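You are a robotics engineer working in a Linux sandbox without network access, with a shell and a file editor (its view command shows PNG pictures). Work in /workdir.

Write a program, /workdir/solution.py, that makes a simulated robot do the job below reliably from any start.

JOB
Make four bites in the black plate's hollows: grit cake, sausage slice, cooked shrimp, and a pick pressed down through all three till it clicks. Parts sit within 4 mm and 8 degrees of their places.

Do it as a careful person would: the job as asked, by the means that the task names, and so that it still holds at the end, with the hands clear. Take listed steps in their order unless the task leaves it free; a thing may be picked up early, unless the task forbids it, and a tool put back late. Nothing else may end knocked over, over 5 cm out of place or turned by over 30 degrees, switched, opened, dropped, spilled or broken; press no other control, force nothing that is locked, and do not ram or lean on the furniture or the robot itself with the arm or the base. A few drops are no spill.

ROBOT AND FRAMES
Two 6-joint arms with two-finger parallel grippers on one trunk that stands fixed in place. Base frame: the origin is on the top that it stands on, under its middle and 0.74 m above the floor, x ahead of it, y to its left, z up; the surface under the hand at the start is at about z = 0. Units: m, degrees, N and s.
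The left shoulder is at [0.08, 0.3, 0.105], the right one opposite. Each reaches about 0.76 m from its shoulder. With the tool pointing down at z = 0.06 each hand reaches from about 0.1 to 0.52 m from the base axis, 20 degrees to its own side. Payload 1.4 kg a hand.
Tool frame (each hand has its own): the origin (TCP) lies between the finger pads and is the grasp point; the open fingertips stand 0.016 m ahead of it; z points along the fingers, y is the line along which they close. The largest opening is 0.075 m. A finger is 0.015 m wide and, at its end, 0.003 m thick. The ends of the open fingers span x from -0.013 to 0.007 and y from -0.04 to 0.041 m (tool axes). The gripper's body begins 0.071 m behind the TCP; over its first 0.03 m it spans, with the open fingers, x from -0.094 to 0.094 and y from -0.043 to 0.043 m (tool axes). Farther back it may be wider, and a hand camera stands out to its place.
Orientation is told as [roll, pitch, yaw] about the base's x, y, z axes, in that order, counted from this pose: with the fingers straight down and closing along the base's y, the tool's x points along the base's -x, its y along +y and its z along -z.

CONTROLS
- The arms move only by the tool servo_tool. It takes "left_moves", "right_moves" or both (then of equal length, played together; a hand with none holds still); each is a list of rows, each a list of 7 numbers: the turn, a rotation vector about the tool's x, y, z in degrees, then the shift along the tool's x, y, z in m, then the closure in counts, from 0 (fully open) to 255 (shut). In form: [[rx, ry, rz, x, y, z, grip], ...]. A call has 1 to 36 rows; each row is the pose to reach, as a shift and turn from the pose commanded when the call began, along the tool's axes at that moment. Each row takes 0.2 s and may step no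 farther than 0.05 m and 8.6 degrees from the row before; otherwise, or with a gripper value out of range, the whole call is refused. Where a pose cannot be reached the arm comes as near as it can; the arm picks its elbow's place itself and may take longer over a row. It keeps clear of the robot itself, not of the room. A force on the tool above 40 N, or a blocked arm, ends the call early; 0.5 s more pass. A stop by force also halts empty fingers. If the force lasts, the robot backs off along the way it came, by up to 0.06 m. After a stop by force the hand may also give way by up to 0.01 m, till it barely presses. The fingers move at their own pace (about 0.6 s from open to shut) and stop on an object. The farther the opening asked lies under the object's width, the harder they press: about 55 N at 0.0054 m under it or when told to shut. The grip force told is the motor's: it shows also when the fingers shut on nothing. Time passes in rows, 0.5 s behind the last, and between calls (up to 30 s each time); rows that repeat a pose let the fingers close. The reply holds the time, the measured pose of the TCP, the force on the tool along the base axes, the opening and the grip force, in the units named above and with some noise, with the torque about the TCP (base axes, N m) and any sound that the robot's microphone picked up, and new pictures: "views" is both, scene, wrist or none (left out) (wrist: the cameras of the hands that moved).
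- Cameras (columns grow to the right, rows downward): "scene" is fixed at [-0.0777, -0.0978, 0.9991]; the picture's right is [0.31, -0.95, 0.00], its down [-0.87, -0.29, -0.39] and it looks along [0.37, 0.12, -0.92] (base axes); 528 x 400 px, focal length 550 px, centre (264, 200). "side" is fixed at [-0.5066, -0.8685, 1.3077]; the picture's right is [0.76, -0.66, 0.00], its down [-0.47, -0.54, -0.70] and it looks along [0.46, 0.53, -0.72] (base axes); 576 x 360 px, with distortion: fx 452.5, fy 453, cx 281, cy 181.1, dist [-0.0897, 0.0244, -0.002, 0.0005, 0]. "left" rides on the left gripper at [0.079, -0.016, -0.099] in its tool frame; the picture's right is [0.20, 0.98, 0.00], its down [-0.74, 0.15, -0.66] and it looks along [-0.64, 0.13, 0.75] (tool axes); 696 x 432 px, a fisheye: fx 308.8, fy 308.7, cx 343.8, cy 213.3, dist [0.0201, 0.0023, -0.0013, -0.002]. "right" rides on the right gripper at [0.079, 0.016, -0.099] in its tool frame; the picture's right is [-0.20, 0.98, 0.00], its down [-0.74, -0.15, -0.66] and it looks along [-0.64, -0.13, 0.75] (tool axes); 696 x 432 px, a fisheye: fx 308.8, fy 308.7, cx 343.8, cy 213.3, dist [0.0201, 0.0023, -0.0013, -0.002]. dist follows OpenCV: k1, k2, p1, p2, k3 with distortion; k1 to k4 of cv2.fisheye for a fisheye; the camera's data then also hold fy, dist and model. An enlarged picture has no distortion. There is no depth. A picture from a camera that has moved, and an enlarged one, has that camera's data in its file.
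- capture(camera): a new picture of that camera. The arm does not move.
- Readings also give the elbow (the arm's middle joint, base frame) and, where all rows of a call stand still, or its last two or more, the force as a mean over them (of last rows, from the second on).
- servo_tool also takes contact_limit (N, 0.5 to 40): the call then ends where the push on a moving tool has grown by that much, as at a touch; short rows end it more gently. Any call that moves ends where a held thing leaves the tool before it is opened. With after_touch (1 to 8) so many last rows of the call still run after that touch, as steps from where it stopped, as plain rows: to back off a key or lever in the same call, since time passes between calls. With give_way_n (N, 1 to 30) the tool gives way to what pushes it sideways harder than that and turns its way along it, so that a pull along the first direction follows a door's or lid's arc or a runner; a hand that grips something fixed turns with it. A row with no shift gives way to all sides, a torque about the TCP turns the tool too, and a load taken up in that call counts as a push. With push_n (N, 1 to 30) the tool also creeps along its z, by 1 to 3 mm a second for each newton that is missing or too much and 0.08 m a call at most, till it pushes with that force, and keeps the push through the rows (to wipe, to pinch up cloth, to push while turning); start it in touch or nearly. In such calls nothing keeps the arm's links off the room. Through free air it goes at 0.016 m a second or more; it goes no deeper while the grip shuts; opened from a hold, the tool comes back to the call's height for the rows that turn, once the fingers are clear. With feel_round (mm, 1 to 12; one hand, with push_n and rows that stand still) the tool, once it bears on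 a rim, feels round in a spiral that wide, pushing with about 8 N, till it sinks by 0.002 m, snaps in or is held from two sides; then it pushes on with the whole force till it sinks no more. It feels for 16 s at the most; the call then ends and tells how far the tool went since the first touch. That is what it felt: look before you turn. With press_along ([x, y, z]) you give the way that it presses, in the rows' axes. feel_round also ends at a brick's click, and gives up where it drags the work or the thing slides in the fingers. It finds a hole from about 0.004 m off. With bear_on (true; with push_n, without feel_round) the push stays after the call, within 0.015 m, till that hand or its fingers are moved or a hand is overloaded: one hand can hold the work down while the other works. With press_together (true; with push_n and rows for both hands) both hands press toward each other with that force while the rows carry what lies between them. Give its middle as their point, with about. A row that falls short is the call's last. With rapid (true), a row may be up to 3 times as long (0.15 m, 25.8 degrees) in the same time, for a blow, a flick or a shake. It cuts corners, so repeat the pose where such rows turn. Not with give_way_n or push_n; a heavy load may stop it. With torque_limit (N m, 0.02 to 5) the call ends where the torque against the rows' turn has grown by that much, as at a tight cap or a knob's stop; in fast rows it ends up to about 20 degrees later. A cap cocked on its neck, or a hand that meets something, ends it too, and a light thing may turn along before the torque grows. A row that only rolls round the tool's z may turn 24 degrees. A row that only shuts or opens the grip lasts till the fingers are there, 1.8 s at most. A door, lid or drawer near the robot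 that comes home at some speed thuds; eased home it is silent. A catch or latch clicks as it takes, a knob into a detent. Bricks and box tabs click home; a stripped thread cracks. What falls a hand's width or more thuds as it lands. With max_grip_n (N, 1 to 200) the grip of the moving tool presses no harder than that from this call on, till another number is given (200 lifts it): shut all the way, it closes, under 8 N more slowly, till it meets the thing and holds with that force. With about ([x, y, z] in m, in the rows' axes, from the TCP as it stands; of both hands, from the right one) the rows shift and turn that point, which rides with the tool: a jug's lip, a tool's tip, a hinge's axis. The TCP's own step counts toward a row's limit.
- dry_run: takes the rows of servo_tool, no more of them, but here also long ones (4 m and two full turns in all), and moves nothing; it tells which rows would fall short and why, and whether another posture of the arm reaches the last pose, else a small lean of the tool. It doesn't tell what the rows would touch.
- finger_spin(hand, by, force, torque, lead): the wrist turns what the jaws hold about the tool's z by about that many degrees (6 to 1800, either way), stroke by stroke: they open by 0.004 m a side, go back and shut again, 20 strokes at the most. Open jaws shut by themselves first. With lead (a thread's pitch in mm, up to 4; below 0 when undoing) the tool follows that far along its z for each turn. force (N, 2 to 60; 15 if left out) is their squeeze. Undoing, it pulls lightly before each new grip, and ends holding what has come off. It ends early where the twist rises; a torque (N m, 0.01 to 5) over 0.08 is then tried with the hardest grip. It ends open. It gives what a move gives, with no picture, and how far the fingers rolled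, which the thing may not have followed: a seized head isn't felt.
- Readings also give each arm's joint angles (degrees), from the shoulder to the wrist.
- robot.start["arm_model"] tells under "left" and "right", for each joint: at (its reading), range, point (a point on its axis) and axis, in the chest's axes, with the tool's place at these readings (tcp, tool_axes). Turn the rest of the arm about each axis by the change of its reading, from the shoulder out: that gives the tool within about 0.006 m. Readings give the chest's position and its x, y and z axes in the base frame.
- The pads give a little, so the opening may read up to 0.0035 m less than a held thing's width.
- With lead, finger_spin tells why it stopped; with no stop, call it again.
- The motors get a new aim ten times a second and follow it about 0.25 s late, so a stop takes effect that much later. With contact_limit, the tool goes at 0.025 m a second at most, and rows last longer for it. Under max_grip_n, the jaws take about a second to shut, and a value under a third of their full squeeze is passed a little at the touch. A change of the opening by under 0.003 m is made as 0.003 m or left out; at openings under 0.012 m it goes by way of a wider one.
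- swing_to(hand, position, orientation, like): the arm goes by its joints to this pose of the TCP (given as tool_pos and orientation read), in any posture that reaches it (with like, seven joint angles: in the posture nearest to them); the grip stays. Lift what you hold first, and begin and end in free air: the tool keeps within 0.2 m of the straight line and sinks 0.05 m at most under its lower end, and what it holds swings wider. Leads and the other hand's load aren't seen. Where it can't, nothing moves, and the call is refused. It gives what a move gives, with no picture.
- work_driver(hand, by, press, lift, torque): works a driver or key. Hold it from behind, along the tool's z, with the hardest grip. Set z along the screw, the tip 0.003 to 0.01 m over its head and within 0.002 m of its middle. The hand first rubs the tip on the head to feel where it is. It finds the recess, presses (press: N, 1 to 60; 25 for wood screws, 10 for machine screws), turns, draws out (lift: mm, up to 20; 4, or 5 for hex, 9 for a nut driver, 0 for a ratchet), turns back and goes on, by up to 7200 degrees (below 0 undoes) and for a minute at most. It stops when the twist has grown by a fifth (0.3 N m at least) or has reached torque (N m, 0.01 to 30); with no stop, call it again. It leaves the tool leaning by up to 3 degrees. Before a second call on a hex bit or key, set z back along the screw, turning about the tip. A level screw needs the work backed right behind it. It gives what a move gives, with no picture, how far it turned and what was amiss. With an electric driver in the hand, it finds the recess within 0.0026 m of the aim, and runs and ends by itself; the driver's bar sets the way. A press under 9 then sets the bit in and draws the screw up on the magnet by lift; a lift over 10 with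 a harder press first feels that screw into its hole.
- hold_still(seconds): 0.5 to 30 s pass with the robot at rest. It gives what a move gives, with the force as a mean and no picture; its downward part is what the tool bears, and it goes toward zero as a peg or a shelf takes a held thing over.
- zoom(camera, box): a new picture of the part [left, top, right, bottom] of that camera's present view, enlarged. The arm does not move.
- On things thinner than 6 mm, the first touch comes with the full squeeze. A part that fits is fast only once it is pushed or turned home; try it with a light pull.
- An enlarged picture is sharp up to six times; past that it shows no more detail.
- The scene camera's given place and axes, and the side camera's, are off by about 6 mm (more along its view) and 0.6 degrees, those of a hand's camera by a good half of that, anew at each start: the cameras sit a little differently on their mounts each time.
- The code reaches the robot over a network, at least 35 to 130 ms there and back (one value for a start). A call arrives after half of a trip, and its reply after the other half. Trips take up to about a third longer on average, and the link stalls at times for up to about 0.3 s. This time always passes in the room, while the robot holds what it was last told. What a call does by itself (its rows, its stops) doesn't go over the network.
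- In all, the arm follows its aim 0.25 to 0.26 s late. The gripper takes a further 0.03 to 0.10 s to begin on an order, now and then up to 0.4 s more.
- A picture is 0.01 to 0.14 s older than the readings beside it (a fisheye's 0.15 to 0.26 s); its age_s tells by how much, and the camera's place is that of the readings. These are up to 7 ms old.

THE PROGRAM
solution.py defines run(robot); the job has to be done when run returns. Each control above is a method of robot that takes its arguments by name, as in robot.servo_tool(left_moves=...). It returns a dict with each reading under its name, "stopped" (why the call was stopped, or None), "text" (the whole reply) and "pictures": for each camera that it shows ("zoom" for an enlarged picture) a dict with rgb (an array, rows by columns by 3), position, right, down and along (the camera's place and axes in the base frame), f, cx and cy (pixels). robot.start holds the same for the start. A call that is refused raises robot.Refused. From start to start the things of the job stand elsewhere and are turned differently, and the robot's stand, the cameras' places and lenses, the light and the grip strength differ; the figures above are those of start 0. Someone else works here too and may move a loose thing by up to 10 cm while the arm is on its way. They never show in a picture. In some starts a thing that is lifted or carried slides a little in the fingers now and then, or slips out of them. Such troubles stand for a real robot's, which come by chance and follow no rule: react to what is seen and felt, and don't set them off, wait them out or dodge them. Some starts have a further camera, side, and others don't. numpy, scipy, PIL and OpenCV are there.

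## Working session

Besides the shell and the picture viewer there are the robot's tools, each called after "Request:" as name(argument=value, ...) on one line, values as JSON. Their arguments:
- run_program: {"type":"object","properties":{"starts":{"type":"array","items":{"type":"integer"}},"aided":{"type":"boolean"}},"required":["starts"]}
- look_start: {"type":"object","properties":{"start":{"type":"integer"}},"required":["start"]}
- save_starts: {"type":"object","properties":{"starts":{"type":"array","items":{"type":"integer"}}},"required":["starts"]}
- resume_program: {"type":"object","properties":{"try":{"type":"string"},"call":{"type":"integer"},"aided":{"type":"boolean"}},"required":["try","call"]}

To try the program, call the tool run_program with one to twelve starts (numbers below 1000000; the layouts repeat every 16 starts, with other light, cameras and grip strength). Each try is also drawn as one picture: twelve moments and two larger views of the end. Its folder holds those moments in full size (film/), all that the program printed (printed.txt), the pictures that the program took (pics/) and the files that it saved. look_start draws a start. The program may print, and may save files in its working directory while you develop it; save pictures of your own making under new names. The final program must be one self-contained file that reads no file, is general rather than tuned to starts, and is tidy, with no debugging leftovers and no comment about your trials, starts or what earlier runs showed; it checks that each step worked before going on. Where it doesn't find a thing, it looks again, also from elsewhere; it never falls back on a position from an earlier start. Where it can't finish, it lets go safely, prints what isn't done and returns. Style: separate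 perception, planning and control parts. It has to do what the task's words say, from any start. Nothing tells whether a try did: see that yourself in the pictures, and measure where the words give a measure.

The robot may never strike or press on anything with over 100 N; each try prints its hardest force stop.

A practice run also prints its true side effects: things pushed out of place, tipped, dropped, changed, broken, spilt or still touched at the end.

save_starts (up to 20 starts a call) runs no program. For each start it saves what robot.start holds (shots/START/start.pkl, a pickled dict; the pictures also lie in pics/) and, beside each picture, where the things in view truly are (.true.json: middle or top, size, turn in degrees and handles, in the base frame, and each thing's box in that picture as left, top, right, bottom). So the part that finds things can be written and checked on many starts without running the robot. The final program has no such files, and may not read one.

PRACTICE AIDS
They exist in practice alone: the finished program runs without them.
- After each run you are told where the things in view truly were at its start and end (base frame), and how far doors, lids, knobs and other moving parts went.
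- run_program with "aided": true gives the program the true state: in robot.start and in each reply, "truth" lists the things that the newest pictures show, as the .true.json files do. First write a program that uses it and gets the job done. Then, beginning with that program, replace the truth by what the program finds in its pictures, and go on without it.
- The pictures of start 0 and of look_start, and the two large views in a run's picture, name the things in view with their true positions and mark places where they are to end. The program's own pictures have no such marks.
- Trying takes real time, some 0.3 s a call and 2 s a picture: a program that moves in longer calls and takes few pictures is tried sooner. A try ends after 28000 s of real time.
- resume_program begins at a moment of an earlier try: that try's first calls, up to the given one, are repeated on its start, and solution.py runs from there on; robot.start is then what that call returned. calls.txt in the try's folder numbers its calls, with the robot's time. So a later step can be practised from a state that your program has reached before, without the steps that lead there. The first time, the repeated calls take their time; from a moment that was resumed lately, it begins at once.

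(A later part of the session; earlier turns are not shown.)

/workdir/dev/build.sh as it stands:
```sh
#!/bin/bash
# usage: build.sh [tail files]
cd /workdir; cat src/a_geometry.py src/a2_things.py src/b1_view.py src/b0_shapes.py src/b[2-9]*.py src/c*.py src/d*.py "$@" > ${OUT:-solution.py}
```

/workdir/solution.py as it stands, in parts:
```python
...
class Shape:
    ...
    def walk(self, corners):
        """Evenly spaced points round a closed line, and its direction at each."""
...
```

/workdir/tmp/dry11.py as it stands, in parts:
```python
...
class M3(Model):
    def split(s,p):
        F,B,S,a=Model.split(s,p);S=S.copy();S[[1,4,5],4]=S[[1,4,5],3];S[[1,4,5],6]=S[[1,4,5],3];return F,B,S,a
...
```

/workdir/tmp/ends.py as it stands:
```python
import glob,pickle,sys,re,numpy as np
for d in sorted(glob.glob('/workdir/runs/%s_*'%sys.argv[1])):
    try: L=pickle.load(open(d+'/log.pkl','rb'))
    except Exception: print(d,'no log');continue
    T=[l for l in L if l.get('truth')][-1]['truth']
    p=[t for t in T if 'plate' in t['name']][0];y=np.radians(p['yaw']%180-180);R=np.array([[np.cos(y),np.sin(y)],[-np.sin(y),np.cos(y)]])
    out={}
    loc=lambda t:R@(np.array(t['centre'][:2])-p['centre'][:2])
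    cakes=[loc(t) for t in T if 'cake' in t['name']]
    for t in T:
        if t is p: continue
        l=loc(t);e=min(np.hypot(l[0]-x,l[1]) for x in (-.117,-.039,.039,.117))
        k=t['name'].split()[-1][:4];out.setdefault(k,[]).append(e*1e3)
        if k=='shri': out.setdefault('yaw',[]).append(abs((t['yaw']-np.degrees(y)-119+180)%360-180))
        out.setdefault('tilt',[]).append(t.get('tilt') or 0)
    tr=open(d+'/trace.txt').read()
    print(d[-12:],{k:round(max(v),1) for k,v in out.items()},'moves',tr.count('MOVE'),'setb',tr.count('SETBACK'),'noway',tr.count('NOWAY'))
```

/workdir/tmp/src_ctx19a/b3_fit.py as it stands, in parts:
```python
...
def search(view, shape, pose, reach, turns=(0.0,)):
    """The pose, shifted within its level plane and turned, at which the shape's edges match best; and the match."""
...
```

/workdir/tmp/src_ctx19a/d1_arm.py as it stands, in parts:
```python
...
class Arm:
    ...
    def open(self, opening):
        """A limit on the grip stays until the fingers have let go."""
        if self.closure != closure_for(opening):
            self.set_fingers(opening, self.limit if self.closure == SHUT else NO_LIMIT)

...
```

View /workdir/runs/084_start218/film.png

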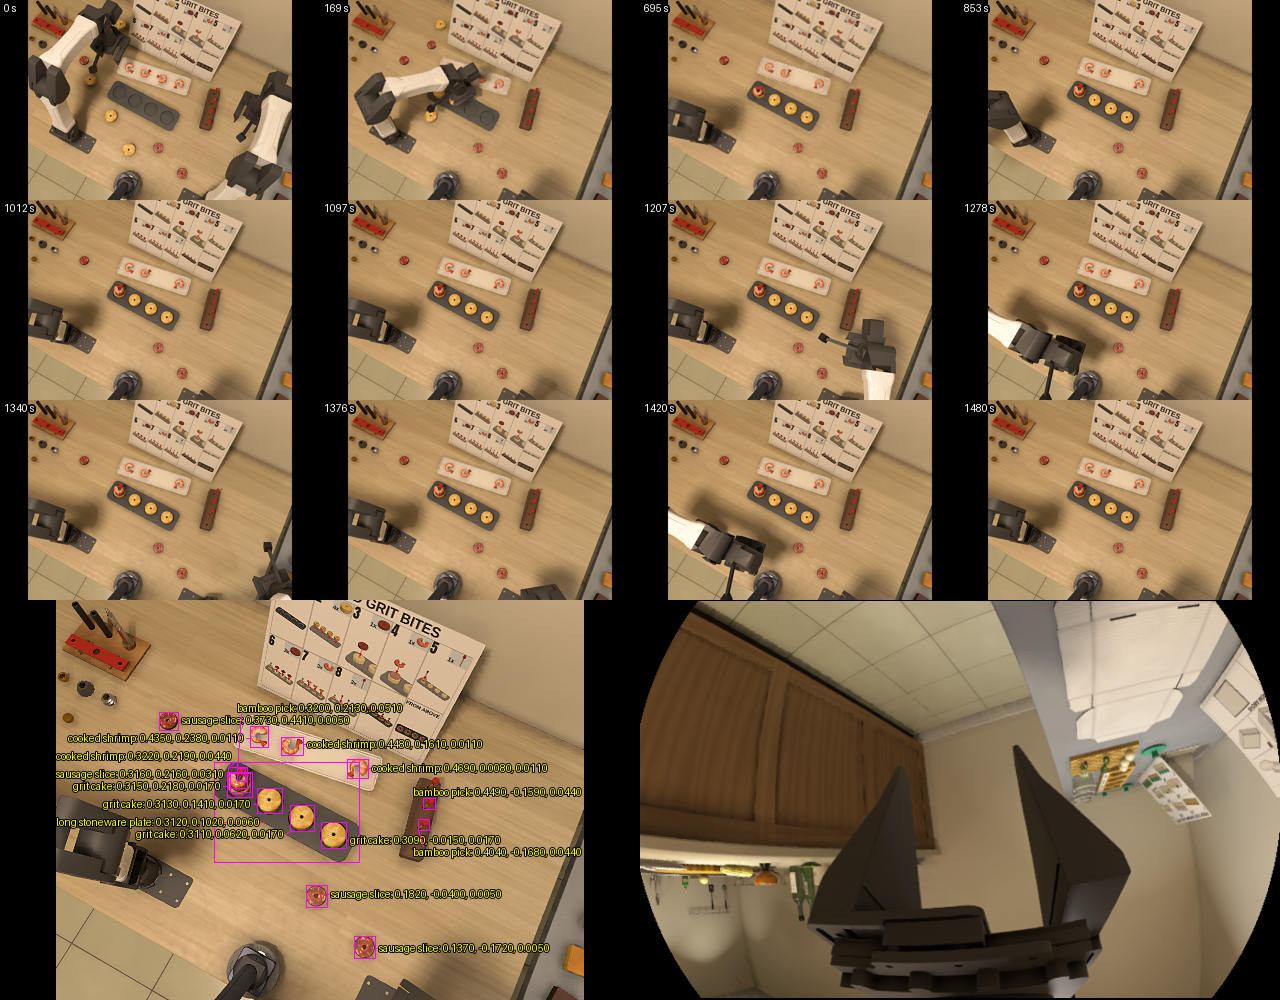

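```bash
cd /workdir && python tmp/ends.py 084 | sed 's/np.float64//g'; timeout 100 python tmp/ends4.py 084 | sed 's/np.float64//g; s/np.int64//g' | tail -12; grep -h -c "BITE hold" runs/084_*/trace.txt | tr '\n' ' '; grep -h "BITE" runs/084_start21[0-2]/trace.txt | cut -c1-110 | head -36
```

```text
084_start210 {'cake': (2.2), 'tilt': 0, 'slic': (2.0), 'shri': (2.4), 'yaw': (1.0), 'pick': (2.2)} moves 17 setb 1 noway 0
084_start211 {'cake': (1.5), 'tilt': 0, 'slic': (1.5), 'shri': (2.2), 'yaw': (2.0), 'pick': (1.3)} moves 16 setb 0 noway 0
084_start212 {'cake': (2.0), 'tilt': 0, 'slic': (2.2), 'shri': (2.8), 'yaw': (1.0), 'pick': (2.0)} moves 17 setb 0 noway 0
084_start213 {'cake': (1.4), 'tilt': 0, 'slic': (1.9), 'shri': (3.2), 'yaw': (1.0), 'pick': (1.4)} moves 17 setb 0 noway 1
084_start214 {'cake': (1.0), 'tilt': 0, 'slic': (1.4), 'shri': (1.5), 'yaw': (2.0), 'pick': (0.9)} moves 17 setb 1 noway 0
084_start215 {'cake': (1.2), 'tilt': 0, 'slic': (1.2), 'shri': (1.7), 'yaw': (1.0), 'pick': (1.2)} moves 17 setb 0 noway 0
084_start216 {'cake': (1.4), 'tilt': 0, 'slic': (1.1), 'shri': (2.9), 'yaw': (1.0), 'pick': (1.1)} moves 18 setb 1 noway 0
084_start217 {'cake': (2.0), 'tilt': 0, 'slic': (2.0), 'shri': (2.2), 'yaw': (1.0), 'pick': (2.0)} moves 17 setb 0 noway 0
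084_start218 {'cake': (1.4), 'tilt': 14, 'slic': (233.6), 'shri': (160.7), 'yaw': (180.0), 'pick': (200.2)} moves 16 setb 9 noway 7
084_start220 {'cake': (1.3), 'tilt': 0, 'slic': (1.7), 'shri': (2.1), 'yaw': (1.0), 'pick': (1.3)} moves 22 setb 1 noway 2
084_start222 {'cake': (2.0), 'tilt': 0, 'slic': (2.0), 'shri': (2.0), 'yaw': (1.0), 'pick': (2.0)} moves 16 setb 0 noway 0
084_start225 {'cake': (1.4), 'tilt': 0, 'slic': (1.9), 'shri': (1.5), 'yaw': (3.0), 'pick': (1.4)} moves 16 setb 0 noway 1
cake 44 mean [-0.15  0.28] sd [0.68 0.82]
     [('/084_start217', (1), [0.1, 2.1], (2.1)), ('/084_start222', (1), [-1.1, 1.6], (1.9)), ('/084_start214', (3), [-0.0, 1.7], (1.7)), ('/084_start225', (0), [-1.5, 0.6], (1.6)), ('/084_start210', (3), [-1.5, -0.4], (1.5)), ('/084_start211', (1), [-0.8, 1.2], (1.5))]
    centred pct 50/90/99/max [0.97 1.59 1.76 1.79]
slic 44 mean [-0.02  0.44] sd [0.66 0.78]
     [('/084_start217', (1), [0.1, 2.1], (2.1)), ('/084_start214', (3), [-1.0, 1.8], (2.1)), ('/084_start222', (1), [-1.1, 1.6], (1.9)), ('/084_start220', (2), [-0.5, 1.9], (1.9)), ('/084_start225', (0), [-0.5, 1.6], (1.7)), ('/084_start210', (3), [-1.6, 0.6], (1.7))]
    centred pct 50/90/99/max [0.92 1.53 1.65 1.67]
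shri 44 mean [0.69 0.93] sd [0.55 0.78]
     [('/084_start210', (1), [1.8, 2.1], (2.8)), ('/084_start216', (2), [1.1, 2.5], (2.7)), ('/084_start211', (1), [1.2, 2.1], (2.4)), ('/084_start217', (1), [1.1, 2.1], (2.4)), ('/084_start220', (3), [1.5, 1.7], (2.2)), ('/084_start213', (3), [0.3, 2.2], (2.2))]
    centred pct 50/90/99/max [0.75 1.48 2.01 2.26]
pick 33 mean [-0.09  0.3 ] sd [0.71 0.82]
     [('/084_start217', (1), [0.1, 2.1], (2.1)), ('/084_start222', (1), [-1.1, 1.6], (1.9)), ('/084_start214', (3), [-0.0, 1.7], (1.7)), ('/084_start225', (0), [-1.5, 0.6], (1.6)), ('/084_start210', (3), [-1.5, -0.4], (1.5)), ('/084_start210', (0), [-0.2, -1.4], (1.4))]
    centred pct 50/90/99/max [1.02 1.53 1.75 1.77]
10 11 9 10 11 12 11 11 0 11 10 11 257 347   BITE hold 0 grit[-0.9 -0.8 7.7] shri[-0.5 -1.0 36.7] tip[-0.9 -1.4 11.2]
262 356   BITE hold 0 grit[1.2 -0.6 8.3] shri[1.2 0.0 37.5] tip[1.0 -0.9 12.5]
264 358   BITE hold 0 grit[0.3 -0.8 7.9] shri[0.4 -0.5 37.0] tip[0.1 -1.1 11.7]
269 363   BITE free 0 grit[-0.3 0.3 7.4] shri[0.6 -2.6 38.1] tip[2.0 -0.2 68.6]
543 732   BITE hold 1 grit[0.3 -1.5 7.7] shri[0.9 -3.1 38.3] tip[0.5 -3.5 11.5]
547 738   BITE hold 1 grit[-1.3 -1.7 7.5] shri[-0.1 -2.4 39.0] tip[-0.6 -2.0 12.0]
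550 743   BITE hold 1 grit[0.0 1.3 7.3] shri[0.8 -0.3 38.6] tip[0.2 -0.1 11.7]
555 748   BITE free 1 grit[0.4 1.0 6.8] shri[1.2 -0.1 38.5] tip[1.9 3.8 67.9]
589 802   BITE hold 3 grit[0.3 -1.1 7.2] shri[1.4 -0.6 38.0] tip[1.4 -1.9 13.8]
592 806   BITE hold 3 grit[1.1 2.1 7.5] shri[2.0 2.6 38.0] tip[2.1 1.0 13.8]
596 813   BITE hold 3 grit[-1.3 -0.5 7.4] shri[-0.1 -0.1 37.9] tip[0.1 -1.5 13.7]
601 818   BITE free 3 grit[-1.3 -0.5 7.0] shri[-0.0 -0.3 38.0] tip[-0.6 0.0 68.8]
630 859   BITE hold 2 grit[0.5 -0.7 7.8] shri[0.3 0.1 37.5] tip[-0.7 -0.4 12.6]
635 864   BITE free 2 grit[0.2 -0.3 7.1] shri[0.2 0.2 37.4] tip[15.1 -5.1 58.9]
309 409   BITE hold 0 grit[1.7 0.4 8.0] shri[1.2 0.5 37.4] tip[1.6 0.2 11.7]
315 420   BITE hold 0 grit[-1.4 -0.8 7.3] shri[-1.0 -1.2 37.6] tip[-0.6 -1.3 11.7]
317 422   BITE hold 0 grit[-0.3 -0.4 7.7] shri[0.4 -1.0 37.7] tip[0.7 -1.0 11.8]
322 427   BITE free 0 grit[-0.1 -0.5 7.3] shri[0.5 -1.1 38.1] tip[-2.0 2.2 69.5]
527 719   BITE hold 3 grit[1.9 -1.1 7.5] shri[3.4 -0.5 38.3] tip[3.0 -2.4 10.6]
531 726   BITE hold 3 grit[-0.8 -0.4 8.2] shri[1.4 -0.7 39.9] tip[0.3 -1.9 12.1]
536 731   BITE free 3 grit[-0.6 -0.9 7.3] shri[1.1 -0.5 38.6] tip[-2.3 1.1 68.2]
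562 766   BITE hold 1 grit[1.5 -2.5 8.2] shri[2.7 -3.8 38.4] tip[1.9 -3.0 11.4]
568 776   BITE hold 1 grit[1.4 1.7 7.7] shri[2.3 0.6 38.2] tip[1.2 1.2 11.1]
573 784   BITE hold 1 grit[-0.8 1.5 7.3] shri[0.9 0.4 38.5] tip[-0.3 0.8 11.2]
578 789   BITE free 1 grit[-0.5 1.5 7.1] shri[0.8 0.5 38.5] tip[-1.7 -2.3 65.4]
606 829   BITE hold 2 grit[1.6 -1.1 7.9] shri[2.5 -2.8 38.5] tip[2.5 -1.7 11.1]
612 839   BITE hold 2 grit[1.9 0.8 8.0] shri[2.2 -1.0 38.9] tip[1.5 0.5 11.3]
614 841   BITE hold 2 grit[-0.8 0.7 7.5] shri[0.4 -1.2 39.2] tip[-0.3 0.2 11.6]
619 846   BITE free 2 grit[-0.7 0.7 6.7] shri[0.1 -0.9 38.4] tip[-0.7 0.2 67.0]
300 395   BITE hold 0 grit[0.6 0.5 7.3] shri[1.5 0.3 37.8] tip[2.1 -0.7 11.1]
302 397   BITE hold 0 grit[-0.9 -2.0 7.4] shri[0.5 -2.4 38.4] tip[0.5 -2.9 11.5]
304 399   BITE hold 0 grit[-0.3 0.9 7.4] shri[1.3 0.1 38.3] tip[1.3 -0.4 11.5]
309 404   BITE free 0 grit[-0.3 0.8 7.0] shri[1.0 0.2 38.0] tip[-0.8 1.0 66.7]
548 716   BITE hold 3 grit[0.7 -0.8 6.8] shri[-0.0 -1.3 38.1] tip[0.5 -1.2 11.9]
551 720   BITE hold 3 grit[-0.4 0.7 7.6] shri[-1.1 0.6 38.5] tip[-0.5 -0.2 12.9]
555 726   BITE hold 3 grit[0.6 0.6 7.8] shri[-0.0 0.1 39.1] tip[0.5 -0.5 13.4]
```

```bash
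cd /workdir && cat src/c4_moves.py && cat > tmp/leans.py <<'EOF'
import glob,re,collections,numpy as np
S=collections.defaultdict(list)
for d in sorted(glob.glob('/workdir/runs/0[678]*_*/trace.txt')):
    if d.split('/')[-2][:3]<'069': continue
    cur=None
    for l in open(d):
        m=re.search(r'MOVE (\w+).* -> (\S+).* lean (\S+)',l)
        if m:
            cur=None
            if m[1]=='pick' and len(m[2])==1: cur=dict(fail=0,held=[],d=d.split('/')[-2]);S[int(m[3])].append(cur)
        elif cur is not None:
            if 'did not go home' in l: cur['fail']+=1
            m=re.search(r'held pick d\(tool\) \[(.*?)\] sup (\S+) tilt (\S+).*vs true \[(.*?)\] tilt (\d+)',l)
            if m: cur['held'].append((list(map(float,m[1].split())),float(m[3]),list(map(float,m[4].split())),int(m[5])))
for k in sorted(S):
    r=[c for c in S[k] if len(c['held'])>1 and abs(c['held'][1][2][0])<20]
    if not r: continue
    e=np.array([c['held'][1][2]+[c['held'][1][3]] for c in r])
    print(k,len(r),'with a miss',sum(c['fail']>0 for c in r),'2+',sum(c['fail']>1 for c in r),'rms est-true',np.sqrt((e**2).mean(0)).round(1),[c['d'] for c in r if c['fail']>1])
EOF
python tmp/leans.py
```

```text
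# The hand leans about the line along which it closes; in tight spots that line is canted a little as well.
LEANS, CANTS = DEG * np.transpose([(lean, 0) for lean in (-41, -35, -28, -20, -10, 0, 7, 15, 22, 29, 35, 40, 44, 48)]
                                  + [(lean, cant) for lean in (-35, 39, 44) for cant in (-6, 6)])
SPINS = np.arange(0, 360, 5) * DEG
SHRIMP_PINCH = 65 * DEG  # the line along which it is closed on best
PLAY_TO_TAKE, PLAY_TO_LEAVE = 0.0145, 0.01  # of the open fingers
MOST_DROP = 0.0025  # how high over its place a part may be let go
NO_WAY = 100.0

# An arm takes a part with the tool at grip, in the part's frame; it goes to a hollow, or first to a spot on the table.
Move = namedtuple("Move", "cost arm part grip hollow spot")


@functools.cache
def grips(kind):
    """The tool's poses on a part, for each lean and spin."""
    leaning = turn(np.outer(CANTS, [1, 0, 0])) @ turn(np.outer(-LEANS, [0, 1, 0]))
    axes = turn(np.outer(SPINS, UP)) @ leaning[:, None] @ FINGERS_DOWN
    lowest = (axes @ (FINGER * [1, 0, 1] - PAD_POINT).T)[..., 2, :].min(-1) - abs(CANTS[:, None]) * kind.width / 4
    pads = np.multiply.outer(kind.clearance - lowest, UP) + SHRIMP_MIDDLE * (kind is SHRIMP)
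    return frame(pads - axes @ PAD_POINT, axes)


@functools.cache
def grip_costs(kind):
    costs = ((LEANS[:, None] - kind.lean) / (30 * DEG)) ** 2 + (CANTS[:, None] / (4 * DEG)) ** 2 + 0 * SPINS
    if kind is PICK:
        costs[(CANTS != 0) | (LEANS > 36 * DEG)] = np.inf
    if kind is SHRIMP:
        askew = abs(wrap(2 * (SPINS + 90 * DEG - SHRIMP_PINCH))) / 2
        costs += np.where(askew < 26 * DEG, (askew / (25 * DEG)) ** 2, np.inf)
    return costs


def hover(tool, kind):
    """Above this pose of the tool, so far on that the camera sees past a held part. A steep hand stays back."""
    ahead = unit(np.cross(tool[..., :3, 1], UP))
    lean = np.sum(ahead * tool[..., :3, 2], -1, keepdims=True)
    height = kind.lift - np.interp(lean, [0.5, 1], [0, 0.03])
    return shifted(tool, height * UP + np.interp(lean, [-1, 0.2, 0.5, 1], [0.072, 0, 0, -0.08]) * ahead)


def posture_costs(space, tools, kind, play, leeway=0.0):
    """What it costs to have the hand at these poses and above them: nearness to things and to the arm's limits."""
    total = 0
    for poses, leeway in ((tools, leeway), (hover(tools, kind), 2 * DEG)):
        angles = space.kinematics.solve(poses).reshape(-1, 6)
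        room, cost = space.rate(angles, kind.width + play)
        ease = np.minimum(space.kinematics.margin(angles) + leeway, 0.6 * np.nan_to_num(angles[:, 2] - 5 * DEG))
        cost += np.clip(1 - ease / (15 * DEG), 0, None) ** 2 + 0.5 * angles[:, 4] ** 2 + 0.02 * angles[:, 5] ** 2
        for other in space.shunned:
            nearness = np.sum((angles - other) ** 2, 1)
            cost += 1 / (1 + nearness / (15 * DEG) ** 2) + 3 * np.exp(-nearness / (7 * DEG) ** 2)
        total = total + np.where((room > space.least_room) & (ease > 5 * DEG), cost, np.inf)
    return total.reshape(tools.shape[:-2])


def best_grip(kind, taking, leaving):
    """The cheapest grip that serves at both ends, and its cost. A round part may be left at any spin."""
    costs = grip_costs(kind) + taking + (leaving if kind is SHRIMP else leaving.min(1, keepdims=True))
    return min(costs.min(), NO_WAY), grips(kind)[np.unravel_index(costs.argmin(), costs.shape)]


def choose_move(world, arms, parts, lacking, hollows, busy):
    """The next of these parts for one of these hollows, chosen so that all the lacking ones can be served."""
    kind, strays = parts[0].kind, [part for part in parts if world.on_plate(part)]
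    moves = {}
    for arm in arms:
        space = world.space(arm.kinematics, *strays[:1])
        leaving = [posture_costs(space, world.goal(kind, hollow) @ grips(kind), kind, PLAY_TO_LEAVE)
                   for hollow in lacking]
        for row, part in enumerate(parts):
            taking = posture_costs(world.space(arm.kinematics, part), part.pose @ grips(kind), kind, PLAY_TO_TAKE)
            for column, hollow in enumerate(lacking):
                cost, grip = best_grip(kind, taking, leaving[column])
                if (row, column) not in moves or cost < moves[row, column].cost:
                    moves[row, column] = Move(cost, arm, part, grip, hollow, None)
    costs = np.array([moves[pair].cost for pair in sorted(moves)]).reshape(len(parts), len(lacking))
    paired = [moves[pair] for pair in zip(*linear_sum_assignment(costs))]
    return min((move for move in paired if move.hollow in hollows), default=None,
               key=lambda move: move.cost + (move.arm is not busy))


def choose_relay(world, arms, part, hollow):
    """The best move to a free spot from which the part can go on to its hollow."""
    kind, best = part.kind, Move(NO_WAY, None, part, None, None, None)
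    spaces = [world.space(arm.kinematics, part) for arm in arms]

    def tables(pose, play):
        return [posture_costs(space, pose @ grips(kind), kind, play) for space in spaces]

    taking, leaving = tables(part.pose, PLAY_TO_TAKE), tables(world.goal(kind, hollow), PLAY_TO_LEAVE)
    for spot in world.spots * (kind is not PICK) + [origin(part.pose)] * (not world.on_plate(part)):
        between = tables(level(spot), PLAY_TO_TAKE)
        for steps in range(0, len(SPINS), 4 if kind is SHRIMP else len(SPINS)):
            turned = np.roll(between, -steps, axis=2)
            onward = min(best_grip(kind, *ends)[0] for ends in zip(turned, leaving))
            for arm, *ends in zip(arms, taking, turned):
                cost, grip = best_grip(kind, *ends)
                if cost + onward < best.cost:
                    best = Move(cost + onward, arm, part, grip, None, level(spot, SPINS[steps]))
    return best


def choose_release(space, kind, goal, in_hand):
    """The spin of the goal that suits the arm best, if the part is round, and its cost."""
    spins = level([0, 0, 0], SPINS[:1] if kind is SHRIMP else SPINS)
    costs = posture_costs(space, shifted(goal, MOST_DROP * UP) @ spins @ inverse(in_hand), kind, PLAY_TO_LEAVE, 2 * DEG)
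    return spins[costs.argmin()], costs.min()


def load_balls(kind, in_hand):
    """Balls that stand in for a held part."""
    radius = min(kind.radius, kind.height / 2)
    heights = np.linspace(radius, kind.height - radius, int(np.ceil(kind.height / radius / 2)))
    centres = np.unique(np.vstack([ring(kind.radius - radius, height, 8) for height in heights]), axis=0)
    return [[*centre, radius, 0.012] for centre in apply(in_hand, centres)]


def calibration_postures(space, plate, count=7):
    """Postures, as unlike each other as may be, from which the hand's camera sees much of the plate."""
    kinematics, chance = space.kinematics, np.random.default_rng(0)
    along, distance, lean, side, spin = chance.uniform(
        [-0.12, 0.08, -10 * DEG, -20 * DEG, -90 * DEG], [0.12, 0.16, 30 * DEG, 20 * DEG, 90 * DEG], (400, 5)).T
    points = apply(plate, np.outer(along, [1, 0, 0]) + PLATE_SIZE[2] * UP)
    azimuth = np.arctan2(*(points - kinematics.base).T[1::-1])
    leaning = Rotation.from_euler("ZYX", np.column_stack([azimuth, -lean, side])).as_matrix()
    axes = leaning @ turn(np.outer(spin, UP)) @ FINGERS_DOWN
    postures = kinematics.solve(frame(points - distance[:, None] * axes[:, :, 2], axes))
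    postures = postures[(space.rate(postures, FULL_OPENING)[0] > 1) & (postures[:, 2] > 25 * DEG)]
    if len(postures) < count:
        return postures
    scaled = postures / postures.std(0)
    chosen = [np.linalg.norm(scaled - scaled.mean(0), axis=1).argmin()]
    while len(chosen) < count:
        chosen.append(np.linalg.norm(scaled[:, None] - scaled[chosen], axis=2).min(1).argmax())
    return postures[sorted(chosen, key=lambda index: postures[index, 5])]
-35 22 with a miss 4 2+ 3 rms est-true [1.3 2.2 1.  1.3] ['076_start87', '084_start218', '084_start218']
-29 29 with a miss 2 2+ 0 rms est-true [0.8 1.6 0.8 0.7] []
-22 42 with a miss 5 2+ 0 rms est-true [0.9 1.  0.8 1. ] []
-15 191 with a miss 1 2+ 0 rms est-true [0.8 0.9 0.6 0.9] []
0 2 with a miss 0 2+ 0 rms est-true [0.6 0.4 1.6 0. ] []
```

```bash
cd /workdir && cp -r src tmp/src_ctx19b && dev/build.sh && cp solution.py tmp/final_a.py && cat > dev/lint.py <<'EOF'
import ast,re,collections
s=open('/workdir/solution.py').read();t=ast.parse(s)
print('lines',s.count('\n'),'long',[i+1 for i,l in enumerate(s.split('\n')) if len(l)>120])
used=collections.Counter(n.id for n in ast.walk(t) if isinstance(n,ast.Name) and isinstance(n.ctx,ast.Load))
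used+=collections.Counter(n.attr for n in ast.walk(t) if isinstance(n,ast.Attribute) and isinstance(n.ctx,ast.Load))
defs=[n.name for n in ast.walk(t) if isinstance(n,(ast.FunctionDef,ast.ClassDef))]
defs+=[(a.asname or a.name).split('.')[0] for n in ast.walk(t) if isinstance(n,(ast.Import,ast.ImportFrom)) for a in n.names]
defs+=[n.id for n in ast.walk(t) if isinstance(n,ast.Name) and isinstance(n.ctx,ast.Store)]
defs+=[n.attr for n in ast.walk(t) if isinstance(n,ast.Attribute) and isinstance(n.ctx,ast.Store)]
print('unused',sorted({d for d in defs if not used[d] and not d.startswith('_') and d!='run'}))
print('suspect',[l.strip() for l in s.split('\n') if re.search(r'truth|pickle|imwrite|(?<![\w.])open\(|print\(|debug|trial\b',l)])
EOF
python dev/lint.py; head -30 solution.py
```

```text
lines 1961 long []
unused ['tilt']
suspect ['def open(self, opening):', 'print(f"Setback: {setback}.")', 'print(f"Bite {hollow + 1}:", f"not done, it lacks: {lacks}." if lacks else "done.")']
"""Builds four shrimp and grit bites on the black plate.

The file has four parts: geometry (poses, sizes), perception (pictures to poses), planning (grasps
and routes) and control (the arms and the steps of the job). Lengths are in metres and angles in
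radians. A pose is a 4 x 4 matrix; a part's pose lies in the middle of its underside.
"""
import contextlib
import copy
import functools
import itertools
import re
from collections import Counter, namedtuple
from dataclasses import dataclass

import cv2
import numpy as np
from scipy.ndimage import gaussian_filter1d
from scipy.optimize import least_squares, linear_sum_assignment, linprog
from scipy.sparse.csgraph import dijkstra
from scipy.spatial.transform import Rotation

# ======================================================================================== geometry

DEG = np.pi / 180
UP = np.array([0.0, 0.0, 1.0])


def unit(vectors):
    return vectors / (np.linalg.norm(vectors, axis=-1, keepdims=True) + 1e-12)
```

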